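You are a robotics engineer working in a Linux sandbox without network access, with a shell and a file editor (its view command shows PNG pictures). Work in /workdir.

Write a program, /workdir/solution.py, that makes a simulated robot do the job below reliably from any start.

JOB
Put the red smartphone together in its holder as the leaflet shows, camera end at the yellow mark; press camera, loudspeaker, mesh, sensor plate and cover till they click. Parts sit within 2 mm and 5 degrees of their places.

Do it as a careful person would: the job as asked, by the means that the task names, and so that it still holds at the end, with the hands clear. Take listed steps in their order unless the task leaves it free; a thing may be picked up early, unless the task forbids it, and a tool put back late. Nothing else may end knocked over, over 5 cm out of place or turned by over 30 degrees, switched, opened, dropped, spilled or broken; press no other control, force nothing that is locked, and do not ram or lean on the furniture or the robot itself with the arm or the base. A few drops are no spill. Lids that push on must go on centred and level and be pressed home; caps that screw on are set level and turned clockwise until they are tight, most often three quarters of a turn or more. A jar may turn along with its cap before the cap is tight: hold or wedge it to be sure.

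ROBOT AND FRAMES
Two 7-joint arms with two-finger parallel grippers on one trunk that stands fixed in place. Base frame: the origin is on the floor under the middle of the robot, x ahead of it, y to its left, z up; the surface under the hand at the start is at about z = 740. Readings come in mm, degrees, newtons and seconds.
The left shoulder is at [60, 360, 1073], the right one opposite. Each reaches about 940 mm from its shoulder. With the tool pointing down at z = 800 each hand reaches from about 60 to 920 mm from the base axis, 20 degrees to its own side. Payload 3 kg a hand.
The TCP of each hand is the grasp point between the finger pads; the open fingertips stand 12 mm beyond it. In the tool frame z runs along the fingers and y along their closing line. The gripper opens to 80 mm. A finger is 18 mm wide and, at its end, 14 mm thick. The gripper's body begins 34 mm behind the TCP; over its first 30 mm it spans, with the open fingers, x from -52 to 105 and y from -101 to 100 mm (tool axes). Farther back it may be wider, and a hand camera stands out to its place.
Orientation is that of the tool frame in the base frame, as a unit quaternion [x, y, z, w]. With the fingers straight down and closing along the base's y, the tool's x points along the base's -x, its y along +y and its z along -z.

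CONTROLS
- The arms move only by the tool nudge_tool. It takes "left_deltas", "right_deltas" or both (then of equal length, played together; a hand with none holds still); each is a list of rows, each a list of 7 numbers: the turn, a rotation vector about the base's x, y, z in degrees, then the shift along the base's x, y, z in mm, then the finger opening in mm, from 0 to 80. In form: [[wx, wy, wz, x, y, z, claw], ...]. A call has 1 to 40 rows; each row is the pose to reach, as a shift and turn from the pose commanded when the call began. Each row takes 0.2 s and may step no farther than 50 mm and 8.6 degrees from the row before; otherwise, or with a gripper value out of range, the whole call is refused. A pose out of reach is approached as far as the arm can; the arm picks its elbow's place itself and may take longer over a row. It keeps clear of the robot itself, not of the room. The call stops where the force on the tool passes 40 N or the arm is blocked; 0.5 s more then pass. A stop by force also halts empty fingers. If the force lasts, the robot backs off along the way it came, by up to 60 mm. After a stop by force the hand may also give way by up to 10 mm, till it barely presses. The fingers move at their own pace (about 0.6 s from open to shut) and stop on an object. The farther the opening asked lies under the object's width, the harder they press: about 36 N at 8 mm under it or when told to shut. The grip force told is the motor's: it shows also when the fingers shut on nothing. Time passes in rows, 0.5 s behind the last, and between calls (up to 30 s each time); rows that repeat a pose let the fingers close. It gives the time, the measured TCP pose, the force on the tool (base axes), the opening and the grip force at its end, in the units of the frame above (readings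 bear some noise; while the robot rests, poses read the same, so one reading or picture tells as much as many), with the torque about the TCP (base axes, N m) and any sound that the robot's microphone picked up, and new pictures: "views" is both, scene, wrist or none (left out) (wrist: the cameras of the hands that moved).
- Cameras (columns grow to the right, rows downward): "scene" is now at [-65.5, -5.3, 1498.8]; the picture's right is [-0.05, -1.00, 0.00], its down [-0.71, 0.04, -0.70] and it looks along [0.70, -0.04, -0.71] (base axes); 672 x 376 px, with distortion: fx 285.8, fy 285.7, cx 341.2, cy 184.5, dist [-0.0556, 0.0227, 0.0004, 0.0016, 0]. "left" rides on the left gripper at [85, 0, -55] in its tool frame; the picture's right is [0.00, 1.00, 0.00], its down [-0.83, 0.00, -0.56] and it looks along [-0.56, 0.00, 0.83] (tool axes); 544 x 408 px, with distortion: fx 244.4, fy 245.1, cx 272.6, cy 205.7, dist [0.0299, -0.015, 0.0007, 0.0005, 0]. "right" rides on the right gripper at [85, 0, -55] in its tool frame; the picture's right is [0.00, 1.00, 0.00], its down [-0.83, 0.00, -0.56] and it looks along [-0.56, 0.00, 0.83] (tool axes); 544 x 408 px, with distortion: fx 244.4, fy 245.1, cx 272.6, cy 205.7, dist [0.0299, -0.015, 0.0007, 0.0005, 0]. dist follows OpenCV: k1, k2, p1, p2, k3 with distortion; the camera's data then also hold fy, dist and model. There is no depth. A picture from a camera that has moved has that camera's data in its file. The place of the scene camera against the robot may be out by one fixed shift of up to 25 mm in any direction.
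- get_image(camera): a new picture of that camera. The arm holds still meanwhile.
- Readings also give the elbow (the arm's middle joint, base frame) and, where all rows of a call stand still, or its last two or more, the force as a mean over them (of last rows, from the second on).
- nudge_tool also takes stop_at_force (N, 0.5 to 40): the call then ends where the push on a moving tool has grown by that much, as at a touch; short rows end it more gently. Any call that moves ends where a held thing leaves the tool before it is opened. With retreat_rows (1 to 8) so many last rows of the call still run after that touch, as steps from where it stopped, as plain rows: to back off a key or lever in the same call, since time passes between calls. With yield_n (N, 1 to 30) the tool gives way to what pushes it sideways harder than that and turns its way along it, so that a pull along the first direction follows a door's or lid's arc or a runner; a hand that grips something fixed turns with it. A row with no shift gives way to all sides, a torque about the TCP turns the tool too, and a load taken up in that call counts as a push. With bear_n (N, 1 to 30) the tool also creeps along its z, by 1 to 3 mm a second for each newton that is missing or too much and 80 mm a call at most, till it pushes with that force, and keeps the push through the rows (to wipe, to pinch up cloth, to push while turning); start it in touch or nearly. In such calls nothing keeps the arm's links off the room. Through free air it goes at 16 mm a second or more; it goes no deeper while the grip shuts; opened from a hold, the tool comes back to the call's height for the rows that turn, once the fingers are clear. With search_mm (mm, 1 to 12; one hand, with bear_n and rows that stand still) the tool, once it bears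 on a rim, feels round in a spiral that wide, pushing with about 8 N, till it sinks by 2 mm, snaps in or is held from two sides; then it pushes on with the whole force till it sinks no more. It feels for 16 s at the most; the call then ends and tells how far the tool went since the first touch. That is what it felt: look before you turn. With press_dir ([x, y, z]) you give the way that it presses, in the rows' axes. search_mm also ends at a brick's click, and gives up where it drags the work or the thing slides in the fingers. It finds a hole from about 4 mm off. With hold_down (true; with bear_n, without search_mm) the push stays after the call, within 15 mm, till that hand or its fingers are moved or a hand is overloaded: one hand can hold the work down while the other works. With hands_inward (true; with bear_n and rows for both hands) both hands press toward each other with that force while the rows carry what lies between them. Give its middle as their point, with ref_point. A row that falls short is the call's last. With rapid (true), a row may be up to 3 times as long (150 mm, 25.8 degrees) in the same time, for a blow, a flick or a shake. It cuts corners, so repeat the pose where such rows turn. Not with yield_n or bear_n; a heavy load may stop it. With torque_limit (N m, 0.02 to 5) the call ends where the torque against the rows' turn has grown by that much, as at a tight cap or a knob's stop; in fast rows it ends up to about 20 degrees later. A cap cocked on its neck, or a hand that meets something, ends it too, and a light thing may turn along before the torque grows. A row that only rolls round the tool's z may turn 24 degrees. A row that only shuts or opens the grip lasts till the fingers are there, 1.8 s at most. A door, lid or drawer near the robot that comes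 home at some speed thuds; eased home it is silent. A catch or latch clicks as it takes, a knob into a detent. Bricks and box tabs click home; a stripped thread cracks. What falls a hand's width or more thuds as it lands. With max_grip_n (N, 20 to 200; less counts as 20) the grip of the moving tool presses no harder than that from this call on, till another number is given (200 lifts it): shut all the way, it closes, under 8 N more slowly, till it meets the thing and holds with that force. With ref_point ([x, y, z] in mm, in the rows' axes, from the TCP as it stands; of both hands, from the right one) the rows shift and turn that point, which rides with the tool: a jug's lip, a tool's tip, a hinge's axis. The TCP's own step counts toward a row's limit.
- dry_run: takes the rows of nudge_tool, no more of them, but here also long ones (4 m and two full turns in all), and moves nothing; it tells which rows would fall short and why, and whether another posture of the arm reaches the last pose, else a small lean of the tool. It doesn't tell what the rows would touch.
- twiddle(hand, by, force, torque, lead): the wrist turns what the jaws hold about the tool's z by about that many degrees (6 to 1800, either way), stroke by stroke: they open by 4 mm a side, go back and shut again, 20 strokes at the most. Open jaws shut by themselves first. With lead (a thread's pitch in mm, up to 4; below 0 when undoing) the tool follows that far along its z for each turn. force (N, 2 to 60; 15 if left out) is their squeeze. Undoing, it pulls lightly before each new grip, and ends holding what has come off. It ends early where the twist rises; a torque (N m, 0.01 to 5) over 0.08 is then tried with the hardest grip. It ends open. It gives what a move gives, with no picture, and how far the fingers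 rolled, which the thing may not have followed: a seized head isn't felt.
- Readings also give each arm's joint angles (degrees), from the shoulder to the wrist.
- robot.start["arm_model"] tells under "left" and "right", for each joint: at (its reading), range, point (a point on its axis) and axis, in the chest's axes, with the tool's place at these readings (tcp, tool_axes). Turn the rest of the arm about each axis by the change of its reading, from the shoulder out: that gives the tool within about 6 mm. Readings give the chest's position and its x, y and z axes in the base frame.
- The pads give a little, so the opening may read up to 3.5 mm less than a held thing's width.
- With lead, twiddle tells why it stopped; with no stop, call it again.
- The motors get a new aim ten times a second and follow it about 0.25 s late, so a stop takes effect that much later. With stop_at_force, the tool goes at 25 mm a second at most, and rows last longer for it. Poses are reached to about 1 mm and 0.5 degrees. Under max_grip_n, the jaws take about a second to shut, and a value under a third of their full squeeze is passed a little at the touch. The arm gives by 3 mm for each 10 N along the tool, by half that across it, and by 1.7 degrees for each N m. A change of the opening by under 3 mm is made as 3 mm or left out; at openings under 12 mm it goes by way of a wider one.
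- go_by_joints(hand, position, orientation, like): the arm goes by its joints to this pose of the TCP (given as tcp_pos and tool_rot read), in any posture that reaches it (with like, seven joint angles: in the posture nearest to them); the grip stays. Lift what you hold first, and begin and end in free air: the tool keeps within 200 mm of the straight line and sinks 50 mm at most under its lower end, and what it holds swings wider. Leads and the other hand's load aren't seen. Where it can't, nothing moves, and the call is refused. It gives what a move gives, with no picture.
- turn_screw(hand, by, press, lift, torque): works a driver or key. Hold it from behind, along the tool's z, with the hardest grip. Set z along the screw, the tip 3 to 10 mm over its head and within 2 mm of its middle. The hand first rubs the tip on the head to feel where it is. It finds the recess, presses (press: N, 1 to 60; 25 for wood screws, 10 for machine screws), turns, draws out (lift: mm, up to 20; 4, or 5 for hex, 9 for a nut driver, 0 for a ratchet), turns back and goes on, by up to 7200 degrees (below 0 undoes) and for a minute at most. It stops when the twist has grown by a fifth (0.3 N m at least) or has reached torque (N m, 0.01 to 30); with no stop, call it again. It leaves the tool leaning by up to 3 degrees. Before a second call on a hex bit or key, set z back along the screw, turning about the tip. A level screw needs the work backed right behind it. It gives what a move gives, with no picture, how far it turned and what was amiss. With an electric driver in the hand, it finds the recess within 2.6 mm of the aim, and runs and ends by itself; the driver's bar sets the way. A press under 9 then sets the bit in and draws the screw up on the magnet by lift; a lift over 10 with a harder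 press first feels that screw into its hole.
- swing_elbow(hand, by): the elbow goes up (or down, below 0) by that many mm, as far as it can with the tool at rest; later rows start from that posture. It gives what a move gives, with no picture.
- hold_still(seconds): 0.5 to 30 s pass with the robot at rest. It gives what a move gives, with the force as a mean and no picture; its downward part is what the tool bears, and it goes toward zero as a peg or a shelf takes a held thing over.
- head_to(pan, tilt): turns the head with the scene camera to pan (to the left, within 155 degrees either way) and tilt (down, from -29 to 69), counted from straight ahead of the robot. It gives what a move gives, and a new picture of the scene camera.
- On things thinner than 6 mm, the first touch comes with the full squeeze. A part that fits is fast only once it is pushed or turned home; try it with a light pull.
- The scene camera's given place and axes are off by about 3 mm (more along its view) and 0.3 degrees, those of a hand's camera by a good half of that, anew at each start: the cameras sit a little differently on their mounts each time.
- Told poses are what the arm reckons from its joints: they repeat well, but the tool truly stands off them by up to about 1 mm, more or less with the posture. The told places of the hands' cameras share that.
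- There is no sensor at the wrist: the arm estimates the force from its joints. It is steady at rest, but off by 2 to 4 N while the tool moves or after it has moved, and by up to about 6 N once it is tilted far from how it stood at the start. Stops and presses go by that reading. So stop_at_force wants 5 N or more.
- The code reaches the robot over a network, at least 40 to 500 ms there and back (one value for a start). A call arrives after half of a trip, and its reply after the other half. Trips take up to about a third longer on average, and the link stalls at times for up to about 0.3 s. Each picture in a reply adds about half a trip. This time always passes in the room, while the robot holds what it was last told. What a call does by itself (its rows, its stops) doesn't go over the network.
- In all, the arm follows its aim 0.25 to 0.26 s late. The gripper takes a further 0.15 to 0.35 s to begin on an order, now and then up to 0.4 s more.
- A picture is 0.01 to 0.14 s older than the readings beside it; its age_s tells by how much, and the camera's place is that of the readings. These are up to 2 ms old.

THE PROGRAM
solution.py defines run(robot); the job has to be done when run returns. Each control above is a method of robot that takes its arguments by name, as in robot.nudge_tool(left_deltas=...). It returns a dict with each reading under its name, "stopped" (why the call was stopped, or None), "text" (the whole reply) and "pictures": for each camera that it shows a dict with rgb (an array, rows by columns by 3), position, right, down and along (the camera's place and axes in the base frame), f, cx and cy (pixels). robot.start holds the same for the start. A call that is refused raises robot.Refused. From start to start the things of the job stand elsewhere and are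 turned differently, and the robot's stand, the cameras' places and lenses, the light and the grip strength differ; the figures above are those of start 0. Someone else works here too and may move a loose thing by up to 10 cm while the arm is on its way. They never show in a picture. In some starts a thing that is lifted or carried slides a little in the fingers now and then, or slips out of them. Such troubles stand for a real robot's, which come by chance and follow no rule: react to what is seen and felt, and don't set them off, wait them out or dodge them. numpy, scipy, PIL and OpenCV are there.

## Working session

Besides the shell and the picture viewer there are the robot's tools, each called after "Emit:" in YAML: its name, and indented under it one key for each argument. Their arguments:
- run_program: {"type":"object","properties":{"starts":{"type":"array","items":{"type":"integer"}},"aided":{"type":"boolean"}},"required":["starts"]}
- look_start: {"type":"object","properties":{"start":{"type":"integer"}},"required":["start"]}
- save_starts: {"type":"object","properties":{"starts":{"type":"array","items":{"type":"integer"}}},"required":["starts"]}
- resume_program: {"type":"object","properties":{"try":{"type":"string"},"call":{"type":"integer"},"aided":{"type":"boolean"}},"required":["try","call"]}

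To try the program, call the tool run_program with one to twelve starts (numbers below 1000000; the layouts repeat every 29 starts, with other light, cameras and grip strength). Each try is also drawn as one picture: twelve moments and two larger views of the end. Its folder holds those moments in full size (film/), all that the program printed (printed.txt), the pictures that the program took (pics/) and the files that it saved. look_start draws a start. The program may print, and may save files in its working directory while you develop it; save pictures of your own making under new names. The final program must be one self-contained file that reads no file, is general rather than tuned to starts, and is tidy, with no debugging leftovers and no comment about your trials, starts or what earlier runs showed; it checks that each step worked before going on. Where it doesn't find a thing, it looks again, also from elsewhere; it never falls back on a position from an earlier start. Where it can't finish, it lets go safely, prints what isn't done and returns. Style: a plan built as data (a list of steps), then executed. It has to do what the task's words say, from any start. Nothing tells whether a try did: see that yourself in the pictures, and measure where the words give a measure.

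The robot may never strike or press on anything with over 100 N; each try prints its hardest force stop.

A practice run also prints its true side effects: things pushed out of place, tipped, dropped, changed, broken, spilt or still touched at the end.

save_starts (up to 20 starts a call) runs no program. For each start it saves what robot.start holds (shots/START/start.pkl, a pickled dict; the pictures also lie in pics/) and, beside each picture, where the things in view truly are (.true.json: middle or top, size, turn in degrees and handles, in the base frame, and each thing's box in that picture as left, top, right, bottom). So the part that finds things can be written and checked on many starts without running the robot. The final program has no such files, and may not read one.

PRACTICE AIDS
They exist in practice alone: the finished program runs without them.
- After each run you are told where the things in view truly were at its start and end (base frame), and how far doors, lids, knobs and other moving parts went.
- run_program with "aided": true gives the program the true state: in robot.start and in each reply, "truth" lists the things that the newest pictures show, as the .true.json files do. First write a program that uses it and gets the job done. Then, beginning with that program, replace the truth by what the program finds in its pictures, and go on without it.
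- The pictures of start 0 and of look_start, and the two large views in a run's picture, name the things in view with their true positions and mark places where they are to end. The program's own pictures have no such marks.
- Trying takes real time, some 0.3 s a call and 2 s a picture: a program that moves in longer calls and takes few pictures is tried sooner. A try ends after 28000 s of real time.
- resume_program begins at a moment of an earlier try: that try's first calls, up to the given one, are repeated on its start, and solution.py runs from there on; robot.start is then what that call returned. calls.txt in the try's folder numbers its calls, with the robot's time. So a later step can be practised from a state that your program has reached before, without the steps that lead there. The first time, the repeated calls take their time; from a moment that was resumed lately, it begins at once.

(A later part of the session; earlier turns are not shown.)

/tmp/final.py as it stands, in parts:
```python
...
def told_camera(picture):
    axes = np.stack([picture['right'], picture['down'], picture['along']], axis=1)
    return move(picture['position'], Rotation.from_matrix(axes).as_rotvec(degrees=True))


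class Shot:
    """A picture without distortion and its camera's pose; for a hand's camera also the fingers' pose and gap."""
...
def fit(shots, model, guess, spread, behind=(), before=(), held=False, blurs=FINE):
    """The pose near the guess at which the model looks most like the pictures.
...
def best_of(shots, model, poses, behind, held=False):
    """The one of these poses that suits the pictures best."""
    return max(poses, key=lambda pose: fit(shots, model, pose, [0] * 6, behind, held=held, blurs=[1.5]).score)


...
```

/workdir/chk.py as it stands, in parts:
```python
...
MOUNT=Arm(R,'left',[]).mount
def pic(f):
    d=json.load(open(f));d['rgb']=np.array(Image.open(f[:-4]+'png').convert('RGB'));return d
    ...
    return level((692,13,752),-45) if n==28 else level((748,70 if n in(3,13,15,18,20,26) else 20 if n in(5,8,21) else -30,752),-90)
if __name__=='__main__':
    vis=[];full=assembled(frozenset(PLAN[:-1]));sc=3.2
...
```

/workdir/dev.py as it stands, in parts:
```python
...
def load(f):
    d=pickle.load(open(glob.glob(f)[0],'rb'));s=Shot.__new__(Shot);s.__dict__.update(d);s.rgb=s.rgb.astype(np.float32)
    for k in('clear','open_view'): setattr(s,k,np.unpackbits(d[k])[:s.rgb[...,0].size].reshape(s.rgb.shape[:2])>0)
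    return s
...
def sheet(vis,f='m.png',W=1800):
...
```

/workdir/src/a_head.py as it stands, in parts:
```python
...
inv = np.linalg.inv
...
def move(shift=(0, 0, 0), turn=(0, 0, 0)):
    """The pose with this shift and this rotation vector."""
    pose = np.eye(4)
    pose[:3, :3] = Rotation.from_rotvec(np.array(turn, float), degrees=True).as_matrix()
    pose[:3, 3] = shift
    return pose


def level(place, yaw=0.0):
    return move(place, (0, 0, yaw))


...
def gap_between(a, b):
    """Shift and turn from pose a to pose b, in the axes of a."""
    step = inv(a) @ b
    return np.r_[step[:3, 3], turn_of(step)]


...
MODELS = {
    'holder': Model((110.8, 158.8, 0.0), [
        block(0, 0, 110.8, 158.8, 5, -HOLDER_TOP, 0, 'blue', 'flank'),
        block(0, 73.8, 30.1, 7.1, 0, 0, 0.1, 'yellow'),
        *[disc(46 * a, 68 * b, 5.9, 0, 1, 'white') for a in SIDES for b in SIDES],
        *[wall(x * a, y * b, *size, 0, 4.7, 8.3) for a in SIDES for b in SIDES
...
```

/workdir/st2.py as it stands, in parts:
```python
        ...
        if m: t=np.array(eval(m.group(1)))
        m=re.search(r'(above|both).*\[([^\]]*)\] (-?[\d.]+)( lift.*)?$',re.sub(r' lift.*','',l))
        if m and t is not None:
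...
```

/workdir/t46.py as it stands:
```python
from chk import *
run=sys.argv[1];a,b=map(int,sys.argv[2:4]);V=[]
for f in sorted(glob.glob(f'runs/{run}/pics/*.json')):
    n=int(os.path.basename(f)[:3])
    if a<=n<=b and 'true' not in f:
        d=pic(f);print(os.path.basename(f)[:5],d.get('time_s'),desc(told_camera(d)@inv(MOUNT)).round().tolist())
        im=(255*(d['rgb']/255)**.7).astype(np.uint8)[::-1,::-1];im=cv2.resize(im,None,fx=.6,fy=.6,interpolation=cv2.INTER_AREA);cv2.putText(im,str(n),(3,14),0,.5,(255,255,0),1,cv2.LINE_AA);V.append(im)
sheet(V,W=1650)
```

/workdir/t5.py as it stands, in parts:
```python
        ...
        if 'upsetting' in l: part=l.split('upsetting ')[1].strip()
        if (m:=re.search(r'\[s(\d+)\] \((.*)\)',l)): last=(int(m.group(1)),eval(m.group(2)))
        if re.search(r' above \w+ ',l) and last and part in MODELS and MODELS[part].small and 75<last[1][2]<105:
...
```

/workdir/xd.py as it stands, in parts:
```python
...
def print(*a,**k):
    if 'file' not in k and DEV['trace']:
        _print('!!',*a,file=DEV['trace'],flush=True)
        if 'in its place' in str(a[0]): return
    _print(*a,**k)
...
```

View /workdir/m.png

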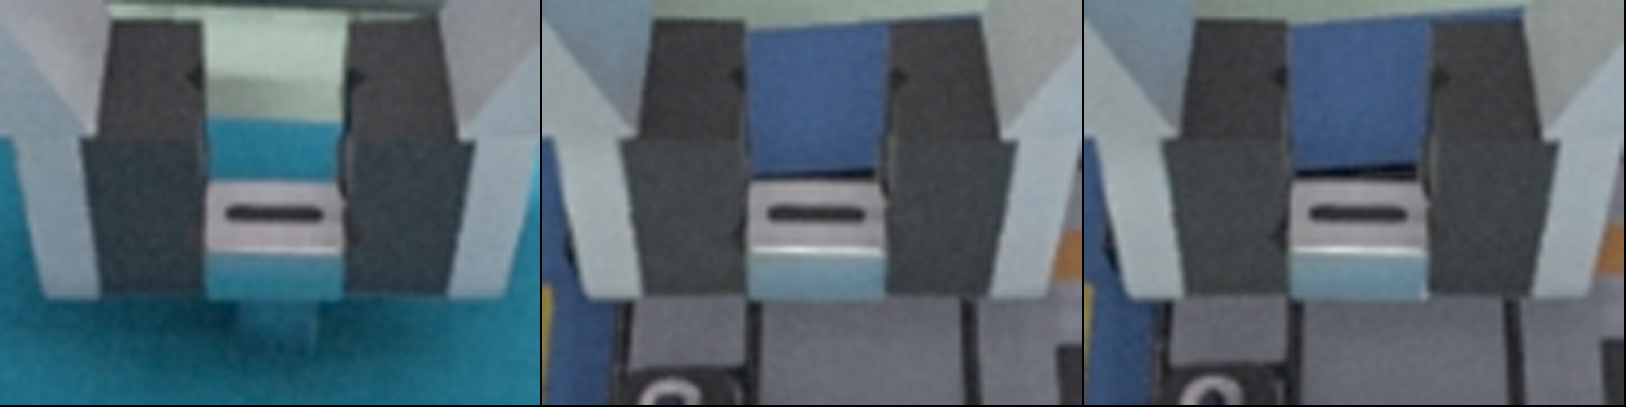

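```bash
cd /workdir && cat > t47.py <<'E'
from chk import *
import sys
def sh(run,n,gap):
    f=glob.glob(f'runs/{run}/pics/{n:03d}_*.json')[0];d=pic(f);cam=told_camera(d)
    return Shot(d,cam,cam@inv(MOUNT),gap),d
m=MODELS['earpiece']
s,d=sh('042_start166',77,11.9)
for dz in (-4,-3,-2,-1,0,1,2,3,4):
    hold=level((0,1.45,2.66-dz),0)@move(turn=(0,-5,0))
    g=s.tips@inv(hold)
    r=fit([s],m,g,[0,0.2,1.5,0,2,0],[],held=True)
    st=best_of([s],m,[g@move((0,0,z)) for z in (0,-1.5,1.5,-3,3)],[],held=True)
    r2=fit([s],m,st,[0,0.2,1.5,0,2,0],[],held=True)
    print(dz,gap_between(g,r.pose).round(2),round(r.score,2),'|',gap_between(g,r2.pose).round(2),round(r2.score,2))
E
python t47.py; python t46.py 042_start170 60 95 | head -30; cat runs/042_start170/printed.txt | head -8
grep -h "^#[0-9]*   held" runs/03[5-9]*/trace.txt runs/04*/trace.txt | tr -d '[]' | awk '{t=($6>0?$6:-$6); u=($7>0?$7:-$7); m=(t>u?t:u); b=int($9*10+10)-10; n[b]++; if(m>5) k[b]++; if(m>8) print "  big",$0} END{for(b in n) print b/10,n[b],k[b]+0}' | sort -n
```

```text
-4 [ 0.   -0.04  0.21 -0.   -2.55 -0.  ] 0.32 | [ 0.   -0.04  0.21 -0.   -2.55 -0.  ] 0.32
-3 [ 0.03 -0.06 -0.02  0.    8.33 -0.  ] -0.07 | [-0.   -0.03  3.76 -0.    0.5   0.  ] 0.77
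-2 [-0.05 -0.05 -0.88  0.   11.41 -0.  ] -0.02 | [ 0.   -0.03  2.76 -0.    0.63 -0.  ] 0.76
-1 [-0.05 -0.02  1.8   0.    0.15 -0.  ] 0.77 | [ 0.   -0.03  1.76 -0.    0.58 -0.  ] 0.77
0 [-0.   -0.03  0.76 -0.    0.5   0.  ] 0.77 | [-0.   -0.03  0.76 -0.    0.5   0.  ] 0.77
1 [ 0.   -0.03 -0.24 -0.    0.63 -0.  ] 0.76 | [ 0.   -0.03 -0.24 -0.    0.63 -0.  ] 0.76
2 [-0.01 -0.03 -1.23 -0.    0.81 -0.  ] 0.76 | [ 0.   -0.03 -1.24 -0.    0.58 -0.  ] 0.77
3 [ 0.02  0.08 -0.01  0.    2.09 -0.  ] -0.56 | [-0.   -0.03 -2.24 -0.    0.5   0.  ] 0.77
4 [ 0.    0.09 -0.94  0.    2.13 -0.  ] -0.55 | [ 0.   -0.03 -3.24 -0.    0.63 -0.  ] 0.76
074_r None [794.0, 35.0, 783.0, -14.0, -2.0, 90.0]
076_r None [801.0, -23.0, 772.0, -8.0, -0.0, 90.0]
085_r None [625.0, -155.0, 774.0, 0.0, 0.0, 92.0]
086_r None [627.0, -213.0, 768.0, 0.0, 0.0, 92.0]
090_r None [627.0, -214.0, 753.0, 0.0, 0.0, 92.0]
092_r None [671.0, -169.0, 775.0, -1.0, -0.0, 92.0]
frame: in its place
camera: in its place
earpiece: the right arm stopped in row 5 (right hand): the held thing left the tool; trying again
earpiece: the right arm fell short; trying again
earpiece: in its place
motor: in its place
loudspeaker: in its place
mesh: in its place
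-0.6 1 1
-0.5 1 0
-0.4 3 1
-0.3 5 0
-0.2 6 4
-0.1 5 3
  big #106   held -0.12  0.08  2.77 -0.   -8.8  -0.   0.42
  big #111   held  0.03  0.02 -1.07 -0.    8.44  0.   0.07
  big #120   held  0.02  0.03 -1.07  0.   -9.85  0.   0.0
  big #178   held -0.22  3.98  1.34 10.14 -0.   -0.   0.44
  big #223   held -0.02 -5.68  0.35 -8.02  0.    0.   0.46
  big #226   held up -0.87  0.57 -8.66  0.88  0.12  0.53 0.0
  big #233   held up  1.04 -0.68 -8.87 -1.15 -0.33 -0.18 0.0
  big #243   held up -0.7   0.64 -9.06  1.25  0.52 -0.09 0.0
  big #252   held up -1.5   0.13 -9.25  0.75 -0.07  0.06 0.0
  big #259   held up  0.41 -0.39 -8.58 -1.15 -0.18  0.28 0.0
0 18 9
0.1 10 0
0.2 17 1
0.3 23 0
0.4 48 3
0.5 114 1
0.6 134 0
0.7 122 0
0.8 28 0
0.9 1 0
```

```bash
cd /workdir && cat > t48.py <<'E'
import glob,re
for f in sorted(glob.glob('runs/03[3-9]*/trace.txt')+glob.glob('runs/04*/trace.txt')):
    part='';L=open(f).read().split('\n')
    for i,l in enumerate(L):
        if '=====' in l: part=l.split('=====')[1].split('real')[0].strip()
        if re.match(r'#\d+   held \[',l) and float(l.split()[-1])<0.25:
            th=next((x for x in L[i-1:i-3:-1] if 'true-held' in x),'')
            sh=next((x for x in L[i-1:i-5:-1] if '[s' in x),'')
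            print(f[5:17],part[:6],re.findall(r's\d{3}',sh),re.sub(r' +',' ',l.split('held')[1]),'|',re.sub(r' +',' ',th.split('held')[-1]))
E
python t48.py | cut -c1-150
```

```text
033_start102 mesh ['s063']  [ 0.06 0.07 -0.06 0. -0.07 -0. ] 0.15 |  [-0.35 0.16 -0.63] tilt 1 exp 0.0
033_start105 mesh ['s052']  [ 0.01 -0.02 0.22 -0. -5.46 0. ] -0.24 |  [ 0.95 -0.34 1.25] tilt 0 exp 0.5
033_start105 mesh ['s053']  [-0.01 0.12 -0.38 -0. -1.67 -0. ] -0.04 |  [ 0.8 -0.43 0.76] tilt 5 exp 0.6
033_start107 mesh ['s058']  [ 0. 0.14 1.83 -0. -3.8 0. ] 0.13 |  [-1. 0.06 3.18] tilt 5 exp 0.1
033_start107 mesh ['s059']  [ 0.01 0.14 -1.13 -0. -4.91 0. ] 0.14 |  [-0.52 -0.45 1.26] tilt 9 exp 0.2
033_start107 batter ['s089']  [-0.02 -0. 0.36 -0.18 -0. 0. ] 0.18 |  [-1.33 -0.1 -0.27] tilt 0 exp 0.2
033_start107 cover ['s105']  [ 0.26 0. 0.36 -1.69 -0. -0. ] -0.07 |  [ 0.09 1.09 -2.21] tilt 4 exp 0.2
033_start110 mesh ['s052']  [-0.09 0.19 -0.03 -0. -1.38 0. ] 0.24 |  [-0.37 0.48 0.59] tilt 1 exp 0.3
033_start110 mesh ['s053']  [-0.07 0.03 -1.47 -0. -5.26 0. ] -0.03 |  [0.02 0.3 0.39] tilt 2 exp 0.5
034_start100 mesh ['s058']  [-0.02 -0.16 1.22 -0. -8.11 -0. ] -0.12 |  [-0.16 -0.41 1.43] tilt 1 exp 0.2
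034_start100 mesh ['s059']  [ 0.1 0.03 1.18 -0. 8.29 0. ] -0.11 |  [ 0.16 -0.4 0.62] tilt 8 exp 0.1
034_start101 mesh ['s054']  [ 0.02 0.02 0.81 -0. -8.23 0. ] -0.05 |  [-1.44 -0.82 1.9 ] tilt 0 exp 0.1
034_start101 mesh ['s055']  [-0.01 -0.13 -0.2 0. -0.83 -0. ] 0.01 |  [-1. 0.22 1.29] tilt 8 exp 0.3
034_start101 mesh ['s077']  [ 0.02 0.08 -0.95 -0. 6.51 0. ] 0.09 |  [-0.24 0.27 0.33] tilt 0 exp 0.2
034_start101 mesh ['s078']  [ 0.02 -0.01 -0.7 -0. 6.79 0. ] -0.16 |  [-0.06 -0.05 1.02] tilt 7 exp 0.6
034_start102 mesh ['s052']  [ 0.01 -0.2 0.89 -0. 1.27 0. ] 0.24 |  [0.33 0.14 0.01] tilt 1 exp 0.0
034_start102 mesh ['s053']  [-0.03 -0.1 -0.99 -0. 5.57 0. ] 0.03 |  [ 0.85 0.17 -0.46] tilt 2 exp 0.3
034_start102 mesh ['s056']  [-0.04 -0.27 -0.22 0. -1.35 -0. ] -0.17 |  [-0.24 0.13 -0.55] tilt 0 exp 0.3
034_start102 mesh ['s057']  [-0.08 -0.09 -1.62 -0. -4.82 -0. ] -0.06 |  [ 0.14 0.37 -0.28] tilt 1 exp 0.4
034_start104 mesh ['s058']  [-0.05 0.26 0.22 0. 7.19 0. ] 0.02 |  [ 0.39 -0.19 1.96] tilt 1 exp 0.0
034_start104 mesh ['s059']  [-0.02 -0.06 -0.1 0. 0.58 0. ] 0.16 |  [ 0.23 -0.29 1.33] tilt 8 exp 0.4
034_start104 mesh ['s062']  [-0.03 0.19 -1.45 -0. 1.32 -0. ] 0.07 |  [0.93 0.38 0.33] tilt 0 exp 0.2
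034_start104 mesh ['s063']  [-0.02 0.01 1.74 -0. -2.76 0. ] 0.22 |  [ 0.76 -0.22 1.53] tilt 1 exp 0.0
035_start107 mesh ['s066']  [-0.01 0.09 0.1 -0. 3.94 -0. ] 0.01 |  [-0.71 -0.66 1.81] tilt 4 exp 0.1
035_start107 mesh ['s074']  [-0.02 0. 0.12 0. -1. -0. ] 0.21 |  [ 0.08 0. -0.35] tilt 1 exp 0.1
035_start108 mesh ['s056']  [ 0.01 0.02 0.83 -0. 0.93 -0. ] 0.19 |  [0.36 0.03 0.34] tilt 1 exp 0.2
035_start108 mesh ['s070']  [ 0. 0.11 0.47 0. 0.79 -0. ] 0.04 |  [ 0.41 -0.54 0.61] tilt 17 exp 19.1
035_start108 mesh ['s071']  [ 0.04 0.18 -0.28 -0. -0.21 -0. ] 0.15 |  [ 0.15 0.63 -0.17] tilt 2 exp 0.1
035_start108 main b ['s088']  [ 0.07 -0.01 0.21 1.79 0. 0. ] 0.1 |  [ 0.27 -0.54 0.01] tilt 0 exp 0.1
035_start112 mesh ['s129']  [-0. 0.17 0.92 0. 0.19 0. ] -0.18 |  [ 0.46 -0.18 0.73] tilt 1 exp 0.2
035_start112 cover ['s204']  [-0.05 -0. 1.77 -0.83 0. -0. ] 0.14 |  [-1.34 0.03 7.73] tilt 12 exp 5.9
035_start112 cover ['s207']  [-0.04 -0. 0.55 0.06 -0. -0. ] 0.24 |  [ 0.16 -0.22 0.58] tilt 0 exp 0.1
035_start115 mesh ['s054']  [-0.02 0.01 0.77 -0. -5.39 -0. ] -0.57 |  [-0.81 0.08 2.09] tilt 0 exp 0.4
037_start135 mesh ['s137']  [0.02 0.18 0.02 0. 0.88 0. ] 0.19 |  [ 0.94 -0.77 -0.23] tilt 2 exp 0.1
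037_start135 main b ['s160']  [-0.05 -0.01 0.85 0.98 -0. -0. ] 0.21 |  [0.44 0.7 0.47] tilt 1 exp 0.1
037_start143 mesh ['s092']  [-0.03 -0.11 -0.03 0. -1.92 -0. ] -0.48 |  [ 0.4 -0.25 -2.01] tilt 88 exp 0.2
037_start143 mesh ['s093']  [-0.06 0.01 0.07 0. -3.4 -0. ] -0.37 |  [ 0.03 -0.04 -2.32] tilt 88 exp 0.2
037_start148 mesh ['s059']  [ 0.01 -0. -1.67 0. -2.24 -0. ] 0.06 |  [ 0.69 -0.82 0.09] tilt 1 exp 0.3
037_start152 mesh ['s179']  [-0.05 0.05 -1.07 0. -2.99 0. ] -0.0 |  [ 0.49 -0.97 0.28] tilt 2 exp 0.4
040_start131 mesh ['s054']  [ 0. -0.16 -0.25 0. -6.08 0. ] 0.07 |  [ 0.6 -0.53 -0.3 ] tilt 0 exp 0.1
040_start131 mesh ['s055']  [ 0.02 0.03 -1.07 0. -9.85 0. ] 0.0 |  [-0.08 0.53 0.57] tilt 6 exp 0.1
040_start135 mesh ['s086']  [-0.03 -0.03 0.07 0. 7.1 -0. ] 0.05 |  [ 0.17 -0.18 1.54] tilt 0 exp 0.0
040_start135 mesh ['s091']  [ 0.01 0.17 0.08 0. 0.43 -0. ] 0.22 |  [ 0.45 -0.45 0.49] tilt 1 exp 0.6
040_start143 mesh ['s066']  [ 0.01 0.08 -2.76 0. -4.02 0. ] -0.09 |  [-1.11 0.58 -0.72] tilt 3 exp 0.1
040_start152 mesh ['s177']  [-0.07 0.21 -0.86 0. -1.93 0. ] -0.01 |  [-0.58 -0.1 0.68] tilt 2 exp 0.2
041_start130 mesh ['s070']  [ 0.01 0.1 0.35 -0. 7.54 -0. ] 0.01 |  [0.09 0.24 1.44] tilt 0 exp 0.2
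041_start130 mesh ['s071']  [ 0.03 0.02 -0.41 -0. 2.86 -0. ] 0.15 |  [0.57 0.49 0.97] tilt 8 exp 0.3
041_start131 mesh ['s058']  [ 0.02 0.03 -0.02 -0. 0.29 0. ] 0.04 |  [ 0.6 0.44 -1. ] tilt 2 exp 0.2
041_start137 mesh ['s094']  [0.02 0.14 0.74 0. 1.44 0. ] 0.05 |  [-0.22 0.33 1.65] tilt 16 exp 0.1
041_start137 mesh ['s095']  [ 0.09 0.01 -0.19 0. 5.29 0. ] 0.0 |  [-0.56 0.46 0.46] tilt 16 exp 0.4
041_start137 mesh ['s098']  [ 0.01 0.04 2.11 0. -2.53 0. ] -0.25 |  [ 0.38 0.21 -0.5 ] tilt 0 exp 0.1
041_start137 mesh ['s099']  [-0. 0.02 -2.24 0. 4.25 -0. ] 0.24 |  [ 0.48 -0.04 -2.57] tilt 3 exp 0.1
041_start144 mesh ['s060']  [-0.02 -0.25 1.21 -0. -0.59 0. ] 0.22 |  [-0.14 0.29 0.66] tilt 3 exp 0.0
041_start144 mesh ['s064']  [-0.03 -0.27 1.54 -0. 0.65 0. ] 0.19 |  [-0.04 0.52 1.57] tilt 1 exp 0.0
041_start144 mesh ['s065']  [-0.01 -0.07 -1.4 -0. -5.54 -0. ] -0.15 |  [0.17 0.81 0.1 ] tilt 1 exp 0.2
045_start166 mesh ['s050']  [-0.04 0.09 0.55 0. 7.62 -0. ] -0.01 |  [-0.17 -0.39 0.68] tilt 0 exp 0.0
045_start166 mesh ['s051']  [ 0.02 0.12 -0.91 -0. 4.24 0. ] 0.04 |  [ 0.8 -0.42 0.85] tilt 8 exp 0.0
045_start167 mesh ['s050']  [-0.09 0.08 -0.08 -0. -0.04 0. ] 0.23 |  [-0.54 -0.09 -0.47] tilt 1 exp 0.3
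045_start169 mesh ['s046']  [-0.03 0.12 0.2 0. 5.41 0. ] -0.06 |  [0.29 0.13 1.69] tilt 0 exp 0.2
045_start169 mesh ['s047']  [ 0.03 -0.02 -0.44 -0. 3.31 0. ] 0.04 |  [0.44 0.25 0.79] tilt 6 exp 0.3
045_start170 mesh ['s046']  [-0.05 0.17 0.65 -0. 6.79 -0. ] 0.01 |  [1.57 0.71 1.16] tilt 0 exp 0.2
045_start170 mesh ['s047']  [ 0.03 0.02 -1.07 -0. 8.44 0. ] 0.07 |  [1.29 1.33 0.71] tilt 7 exp 0.2
```

```bash
cd /workdir && cat devhooks.py; cat vs.py; ls runs/045_start170 | head -20; grep -n "mesh" src/a_head.py; sed -n '/===== mesh/,/===== port/p' runs/045_start170/trace.txt | grep -v "spot\|turned" | cut -c1-150
```

```text
# ---- development helpers
import pickle, time
np.set_printoptions(precision=2, suppress=True, linewidth=200)
def desc(T): return np.r_[T[:3,3],Rotation.from_matrix(T[:3,:3]).as_euler('xyz',degrees=True)].round(2)
def extra(o): return ' | '.join(l for l in o['text'].split('\n') if l and not l.startswith(('left_','right_','chest','head','time','truth')))[:300]
class Logged:
    def __init__(s, robot):
        s.r=robot; s.start=robot.start; s.Refused=robot.Refused; s.n=0; s.log=open('log.txt','w'); s.t0=time.time(); s.truth={}; s.see(robot.start)
    def see(s,o):
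        for t in o.get('truth',[]) or []: s.truth[t['name']]=t
    def __getattr__(s,name):
        def call(**kw):
            t=time.time(); o=getattr(s.r,name)(**kw); s.n+=1; s.see(o)
            side='left' if 'left_deltas' in kw or kw.get('hand')=='left' else 'right'
            rows=kw.get(side+'_deltas')
            k={a:b for a,b in kw.items() if not a.endswith('deltas')}
            print(f"#{s.n} {name} {side} t={o.get('time_s')} real={time.time()-s.t0:.0f}/{time.time()-t:.1f}", (len(rows),np.array(rows[-1])) if rows else '', k, 'at',o.get(side+'_tcp_pos'),'F',o.get(side+'_ft_force'),'w',o.get(side+'_grip_width'),o.get(side+'_finger_force'),'J',np.round(o.get(side+'_joint angles',[0])).astype(int).tolist(),extra(o) if name!='get_image' else '',file=s.log,flush=True)
            return o
        return call
SHOTS=[0]
def keep(shot,name):
    SHOTS[0]+=1
    d=dict(shot.__dict__);d.pop('picture',0);d['rgb']=np.clip(shot.rgb,0,255).round().astype(np.uint8);d['clear']=np.packbits(shot.clear);d['open_view']=np.packbits(shot.open_view)
    pickle.dump(d,open(f's{SHOTS[0]:03d}_{name.replace(" ","_")}.pkl','wb'));return shot
from dev import *
T=[]
for a in sys.argv[2:]:
    s=load(f'runs/{sys.argv[1] if ":" not in a else a.split(":")[0]}/s{int(a.split(":")[-1]):03d}_*');im=(255*np.clip(s.rgb/255,0,1)**.7).astype(np.uint8)[::-1,::-1].copy()
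    cv2.putText(im,a,(3,14),0,.5,(255,255,0),1,cv2.LINE_AA);T.append(im)
sheet(T,W=1650)
calls.txt
film
film.png
log.txt
pics
printed.txt
s001_start.pkl
s002_start.pkl
s003_start.pkl
s004_start.pkl
s005_start.pkl
s006_start.pkl
s007_start.pkl
s008_start.pkl
s009_start.pkl
s010_start.pkl
s011_start.pkl
s012_start.pkl
s013_start.pkl
s014_frame.pkl
198:    'mesh': Model((20.0, 5.8, 3.0), [
#103 ===== mesh real 151
#103 lead [ 584.79 -131.38  750.      0.      0.     89.23] 0
#104    [s044] ([584.0, -130.0, 751.0], -91.0, 0, [750.0, 753.0])
#104   above right 0 [ 585.14 -131.34  749.99   -0.06    0.04  -91.15] 0.9
#105    [s045] ([584.0, -130.0, 751.0], -91.0, 0, [750.0, 753.0])
#105   both 0 [ 585.17 -131.47  750.34    1.13   -0.16  -91.12] 0.85 lift [0.03 0.06]
#108   at grip right [ -3.    0.    1.2   0.    0.  180. ] 0 20 0 [-0.04  0.5  -0.16  0.16 -0.16 -0.31]
#109   gap 4.9
#109    [s046] ([585.0, -130.0, 753.0], -91.0, 0, [751.0, 754.0])
#109    true-held [1.57 0.71 1.16] tilt 0 exp 0.2
#109   held [-0.05  0.17  0.65 -0.    6.79 -0.  ] 0.01
#111    [s047] ([694.0, -44.0, 771.0], -89.0, 7, [768.0, 773.0])
#111   phone 0 [749.17 -30.64 753.42   0.     0.   -89.69]
#111    true-held [1.29 1.33 0.71] tilt 7 exp 0.2
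#111   held [ 0.03  0.02 -1.07 -0.    8.44  0.  ] 0.07
#111   phone 0 [749.16 -30.65 753.44   0.     0.   -89.69]
#114   placed None [ 0.15  0.1   3.56  0.19 -0.13  0.13]
#116 lead [695.48 -44.63 760.44   0.     0.   -89.69] 0
#117    [s048] ([695.0, -44.0, 762.0], -90.0, 0, [760.0, 763.0])
#117   phone 0 [749.47 -30.39 753.56   0.     0.   -89.75]
#117   above right 0 [695.56 -44.   760.44  -1.02   0.78 -89.1 ] 0.83
#118    [s049] ([695.0, -44.0, 762.0], -90.0, 0, [760.0, 763.0])
#118   phone 0 [749.47 -30.35 753.37   0.     0.   -89.72]
#118   both 0 [695.66 -44.54 761.43   0.54  -1.55 -89.47] 0.79 lift [0.27 0.03]
#118   SITS? [ 0.22 -0.13  1.06  0.55 -1.55  0.26] proud 1.36
#121   pressed 22 ['snap'] [ 0.14  0.71 -1.07 -0.   -0.11  0.18]
#123   lifted ['snap']
!! mesh: in its place
#123 ===== port board real 171
```

```bash
cd /workdir && cat dev.py | head -30; cat > t49.py <<'E'
from dev import *
import re
from scipy.spatial.transform import Rotation as Rot
def cases(parts):
  for f in sorted(glob.glob('runs/03[3-9]*/trace.txt')+glob.glob('runs/04*/trace.txt')):
    part='';L=open(f).read().split('\n')
    for i,l in enumerate(L):
        if '=====' in l: part=l.split('=====')[1].split('real')[0].strip()
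        if 'at grip' in l and part in parts and i+4<len(L) and 'held [' in L[i+4] and '[s' in L[i+2]:
            h=np.array(re.findall(r'\[([^\]]*)\]',l)[0].split(),float);T=np.eye(4);T[:3,3]=h[:3];T[:3,:3]=Rot.from_euler('xyz',h[3:],degrees=True).as_matrix()
            n=re.findall(r'\[s(\d+)\]',L[i+2])[0]
            if not glob.glob(f'{f[:-10]}/s{n}_*'): continue
            yield f[5:-10],part,n,T,L[i+3].split('true-held')[1],float(L[i+4].split()[-1])
if __name__=='__main__':
  V=[]
  for run,part,n,T,tr,sc in cases(['mesh','earpiece','motor','camera','port board','loudspeaker']):
    if sc>0.45: continue
    s=load(f'runs/{run}/s{n}_*');m=MODELS[part];g=s.tips@inv(T);sp=[0,0.2,1.5,0,2,0]
    r=fit([s],m,g,sp,[],held=True)
    st=best_of([s],m,[g@move((0,0,z)) for z in (0,-1,1,-2,2,-3,3,4)],[],held=True)
    r2=fit([s],m,st,sp,[],held=True)
    al=max((fit([s],m,g@move((0,0,z)),sp,[],held=True,blurs=(1,0.5,0,0)) for z in (0,-1,1,-2,2,-3,3,4)),key=lambda r:r.score)
    print(run[:3]+run[9:],part[:4],n,*[f'{gap_between(g,x.pose)[[2,4]].round(1)} {x.score:.2f} |' for x in (r,r2,al)],re.sub(' +',' ',tr))
    if part=='mesh' and len(V)<24:
        im=cv2.resize((255*np.clip(s.rgb[255:335,225:320]/255,0,1)**.55).astype(np.uint8)[::-1,::-1],None,fx=2.8,fy=2.8,interpolation=cv2.INTER_CUBIC);cv2.putText(im,run[:3]+run[9:]+' '+n,(3,14),0,.5,(255,255,0),1,cv2.LINE_AA);V.append(im)
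  sheet(V,W=1650)
E
python t49.py | cut -c1-160
```

```text
import pickle,sys,os
os.environ.setdefault('OMP_NUM_THREADS','1');os.environ.setdefault('OPENBLAS_NUM_THREADS','1')
import glob
for f in sorted(glob.glob('/workdir/src/[a-e]*.py')): exec(compile(open(f).read(),f,'exec'))
np.set_printoptions(precision=2,suppress=True,linewidth=200)
def load(f):
    d=pickle.load(open(glob.glob(f)[0],'rb'));s=Shot.__new__(Shot);s.__dict__.update(d);s.rgb=s.rgb.astype(np.float32)
    for k in('clear','open_view'): setattr(s,k,np.unpackbits(d[k])[:s.rgb[...,0].size].reshape(s.rgb.shape[:2])>0)
    return s
def desc(T): return np.r_[T[:3,3],Rotation.from_matrix(T[:3,:3]).as_euler('xyz',degrees=True)].round(2)
def overlay(shot,items,sc=3,box=None,g=1.0,pad=14,mask=None,text=None):
    P=[p for m,T in items for p in faces(shot,m,T)]
    if box is None:
        A=np.vstack([p for _,p in faces(shot,*items[-1])]);lo=np.maximum(A.min(0)-pad,0).astype(int);hi=np.minimum(A.max(0)+pad,shot.rgb.shape[1::-1]).astype(int);box=(*lo,*hi)
    x0,y0,x1,y1=box
    src=shot.rgb*g
    if mask is not None: src=src*(0.5+0.5*mask[...,None])
    im=cv2.resize((255*np.clip(src[y0:y1,x0:x1]/255,0,1)**.7).astype(np.uint8),None,fx=sc,fy=sc,interpolation=cv2.INTER_CUBIC)
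    for _,p in P:
        h=cv2.convexHull(p)[:,0];cv2.polylines(im,[np.clip(((h-[x0,y0]+.5)*sc-.5)*16,-1e6,1e6).astype(np.int32)],True,(0,255,0),1,cv2.LINE_AA,4)
    if shot.tips is not None: im=im[::-1,::-1].copy()
    if text: cv2.putText(im,text,(3,14),0,.5,(255,255,0),1,cv2.LINE_AA)
    return im
def sheet(vis,f='m.png',W=1800):
    rows=[];cur=[]
    for v in vis:
        v=v[:,:W]
        if sum(c.shape[1]+2 for c in cur)+v.shape[1]>W: rows.append(cur);cur=[]
        cur.append(v)
    rows.append(cur);out=[]
033102 mesh 062 [1.3 1.1] 0.27 | [1.3 1.1] 0.27 | [1.3 1.1] 0.27 |  [-0.29 0.26 0.96] tilt 0 exp 0.0
033105 mesh 052 [ 0.4 -7. ] -0.21 | [1.5 1.5] 0.04 | [1.5 1.5] 0.05 |  [ 0.95 -0.34 1.25] tilt 0 exp 0.5
033107 mesh 058 [ 1.6 -3.7] 0.14 | [2.8 4.7] 0.32 | [2.8 4.8] 0.32 |  [-1. 0.06 3.18] tilt 5 exp 0.1
033110 mesh 052 [ 0.2 -1.3] 0.24 | [ 0.2 -1.4] 0.24 | [ 0.2 -1.3] 0.24 |  [-0.37 0.48 0.59] tilt 1 exp 0.3
034100 mesh 058 [ 1.  -8.3] -0.11 | [2.1 0.6] 0.20 | [2.1 0.7] 0.19 |  [-0.16 -0.41 1.43] tilt 1 exp 0.2
034101 mesh 054 [ 1.  -8.3] -0.05 | [2.1 0.6] 0.16 | [2.1 0.5] 0.16 |  [-1.44 -0.82 1.9 ] tilt 0 exp 0.1
034101 mesh 077 [-1.2  5.7] -0.02 | [-1.2  5.7] -0.02 | [ 0.2 -1.7] 0.05 |  [-0.24 0.27 0.33] tilt 0 exp 0.2
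034102 mesh 052 [0.7 1.3] 0.25 | [0.7 1.3] 0.25 | [0.7 1.3] 0.25 |  [0.33 0.14 0.01] tilt 1 exp 0.0
034102 mesh 056 [-0.8 -9.2] 0.02 | [-2.9 -2.1] -0.28 | [0.2 0.5] 0.07 |  [-0.24 0.13 -0.55] tilt 0 exp 0.3
034104 moto 042 [-0.  -0.7] 0.42 | [-0.  -0.7] 0.42 | [-0.   0.1] 0.42 |  [ 0.57 -0.1 0.21] tilt 0 exp 0.3
034104 mesh 058 [0.5 7.2] 0.02 | [ 1.8 -1.5] 0.26 | [ 1.7 -1.9] 0.27 |  [ 0.39 -0.19 1.96] tilt 1 exp 0.0
034104 mesh 062 [-1.3 -0. ] 0.02 | [-1.3  0.3] 0.01 | [ 0.5 -1.5] 0.04 |  [0.93 0.38 0.33] tilt 0 exp 0.2
035107 mesh 066 [-0.1  4.2] 0.00 | [-0.1  4.2] 0.00 | [ 1.1 -4.6] 0.27 |  [-0.71 -0.66 1.81] tilt 4 exp 0.1
035107 mesh 073 [-0.3 -1.2] 0.42 | [-0.3 -1.2] 0.42 | [-0.3 -1.2] 0.42 |  [ 0.35 -0.73 0.11] tilt 0 exp 0.1
035108 moto 044 [ 1.5 -0.1] 0.20 | [ 1.6 -0.6] 0.21 | [ 2.5 -5.9] 0.22 |  [1.04 0.1 2.48] tilt 10 exp 4.1
035108 mesh 056 [0.8 0.7] 0.19 | [0.8 0.7] 0.19 | [0.8 0.7] 0.19 |  [0.36 0.03 0.34] tilt 1 exp 0.2
035108 mesh 070 [0.6 0.7] 0.08 | [0.6 0.7] 0.08 | [0.6 0.7] 0.09 |  [ 0.41 -0.54 0.61] tilt 17 exp 19.1
035112 mesh 129 [0.4 3.9] -0.33 | [ 1.1 -1.8] -0.01 | [ 1.1 -1.7] -0.01 |  [ 0.46 -0.18 0.73] tilt 1 exp 0.2
035115 mesh 054 [ 0.7 -4.9] -0.57 | [ 1.2 -0.8] -0.38 | [1.5 1.4] -0.21 |  [-0.81 0.08 2.09] tilt 0 exp 0.4
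037135 moto 120 [ 0.1 -0.8] 0.24 | [-2.3 14.9] 0.10 | [ 0.1 -0.6] 0.25 |  [0.29 0.21 0.67] tilt 0 exp 0.1
037135 mesh 132 [ 0.1 -0.9] 0.32 | [-0.6  4. ] -0.19 | [ 0.1 -0.9] 0.32 |  [-0.46 -0.54 1.2 ] tilt 0 exp 0.2
037135 mesh 136 [ 0.2 -2.9] 0.29 | [ 0.2 -2.9] 0.29 | [ 0.2 -2.7] 0.30 |  [ 0.75 -0.5 0.16] tilt 1 exp 0.2
037143 moto 047 [ 1.  -0.9] 0.35 | [ 1.  -0.9] 0.35 | [ 1.  -0.7] 0.36 |  [-0.46 0.33 -0.36] tilt 0 exp 0.5
037143 moto 078 [ 0.1 -0.4] 0.27 | [ 0.1 -0.4] 0.27 | [ 0.1 -0.3] 0.27 |  [-0.8 -0.18 -0.73] tilt 1 exp 0.2
037143 mesh 092 [-0.  -2.2] -0.47 | [-1.   1.7] -0.51 | [ 3.3 -4.2] -0.32 |  [ 0.4 -0.25 -2.01] tilt 88 exp 0.2
037148 mesh 052 [ 1.5 -1.5] 0.33 | [ 1.5 -1.5] 0.34 | [ 1.5 -1.5] 0.34 |  [ 0.99 -0.88 1.28] tilt 3 exp 0.3
037148 mesh 058 [-0.3  0.3] 0.44 | [-0.3  0.3] 0.44 | [-0.3  0.4] 0.44 |  [ 0.14 -0.02 0.41] tilt 0 exp 0.2
037152 mesh 178 [ 0.8 -1.8] 0.35 | [ 0.8 -1.8] 0.35 | [ 0.8 -1.8] 0.36 |  [-0.6 -1.14 1.52] tilt 0 exp 0.4
040131 mesh 050 [0.7 1.6] 0.26 | [0.7 1.6] 0.26 | [0.7 1.7] 0.26 |  [-0.18 -0.02 -0.3 ] tilt 0 exp 0.1
040131 mesh 054 [-0.4 -6.4] 0.08 | [-0.4 -6.4] 0.08 | [0.7 1.3] 0.13 |  [ 0.6 -0.53 -0.3 ] tilt 0 exp 0.1
040135 mesh 086 [ 0.6 -0.9] 0.35 | [ 0.6 -0.9] 0.35 | [ 0.6 -0.9] 0.35 |  [ 0.17 -0.18 1.54] tilt 0 exp 0.0
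040135 mesh 090 [ 1.1 -1.4] 0.36 | [ 1.1 -1.4] 0.36 | [ 1.1 -1.4] 0.36 |  [ 0.39 -0.27 1.66] tilt 0 exp 0.3
040135 port 108 [0.9 0.5] 0.34 | [1.  0.5] 0.34 | [0.9 0.4] 0.34 |  [-0.19 0.34 1.09] tilt 3 exp 0.1
040143 moto 046 [ 0.4 -1.1] 0.35 | [ 0.4 -1.1] 0.35 | [ 0.4 -1.1] 0.35 |  [-0.1 0.09 -0.4 ] tilt 0 exp 0.2
040143 mesh 065 [-0.3  6.2] 0.09 | [-0.3  6.2] 0.09 | [ 0.9 -2.7] 0.31 |  [-0.5 -0.3 -0.4] tilt 4 exp 0.3
040152 mesh 176 [ 0.7 -1.7] 0.32 | [ 0.7 -1.7] 0.32 | [ 0.7 -1.5] 0.32 |  [-0.28 -0.8 0.95] tilt 0 exp 0.2
041130 mesh 070 [0.6 7.5] -0.00 | [ 1.6 -1.1] 0.31 | [ 1.7 -1.1] 0.31 |  [0.09 0.24 1.44] tilt 0 exp 0.2
041131 mesh 057 [0.6 1.6] 0.28 | [0.6 1.6] 0.28 | [0.6 1.6] 0.28 |  [ 0.12 -0.31 0.78] tilt 0 exp 0.2
041137 moto 059 [ 0.3 -0.1] 0.31 | [ 0.3 -0.1] 0.31 | [0.3 2. ] 0.35 |  [ 0.31 -0.34 -0.14] tilt 0 exp 0.2
041137 mesh 094 [0.9 1.3] 0.06 | [0.9 1.3] 0.06 | [1.3 3.7] 0.25 |  [-0.22 0.33 1.65] tilt 16 exp 0.1
041137 mesh 098 [ 1.8 -5.8] -0.05 | [ 1.9 -5.8] -0.05 | [3.2 3.1] 0.01 |  [ 0.38 0.21 -0.5 ] tilt 0 exp 0.1
041144 mesh 060 [ 1.1 -0.6] 0.21 | [ 1.1 -0.6] 0.21 | [ 1.1 -0.6] 0.21 |  [-0.14 0.29 0.66] tilt 3 exp 0.0
041144 mesh 064 [1.5 0.7] 0.18 | [1.5 0.7] 0.19 | [1.5 0.7] 0.19 |  [-0.04 0.52 1.57] tilt 1 exp 0.0
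045166 moto 038 [0.4 1. ] 0.38 | [0.4 1. ] 0.38 | [0.4 2.3] 0.39 |  [-0.6 -0.31 0.85] tilt 2 exp 0.2
045166 mesh 050 [0.6 4.5] -0.16 | [ 1.4 -1.4] 0.30 | [ 1.4 -1.4] 0.30 |  [-0.17 -0.39 0.68] tilt 0 exp 0.0
045167 loud 043 [0.9 0.5] 0.44 | [0.9 0.5] 0.44 | [0.9 0.5] 0.45 |  [-0.38 -0.22 1.22] tilt 20 exp 17.9
045167 mesh 049 [-0.2 -1.7] 0.33 | [-0.1 -1.7] 0.32 | [-0.1 -1.7] 0.33 |  [ 0.31 0.32 -0.26] tilt 1 exp 0.2
045169 mesh 046 [-0.   5.7] -0.06 | [ 1.1 -2.7] 0.20 | [ 1.2 -2.6] 0.19 |  [0.29 0.13 1.69] tilt 0 exp 0.2
045170 moto 034 [ 0.6 -0.5] 0.33 | [ 0.6 -0.5] 0.33 | [0.5 2.6] 0.34 |  [ 1.63 0.81 -0.29] tilt 1 exp 0.1
045170 mesh 046 [0.4 6.9] 0.02 | [ 1.7 -2. ] 0.24 | [ 1.7 -2.1] 0.24 |  [1.57 0.71 1.16] tilt 0 exp 0.2
```

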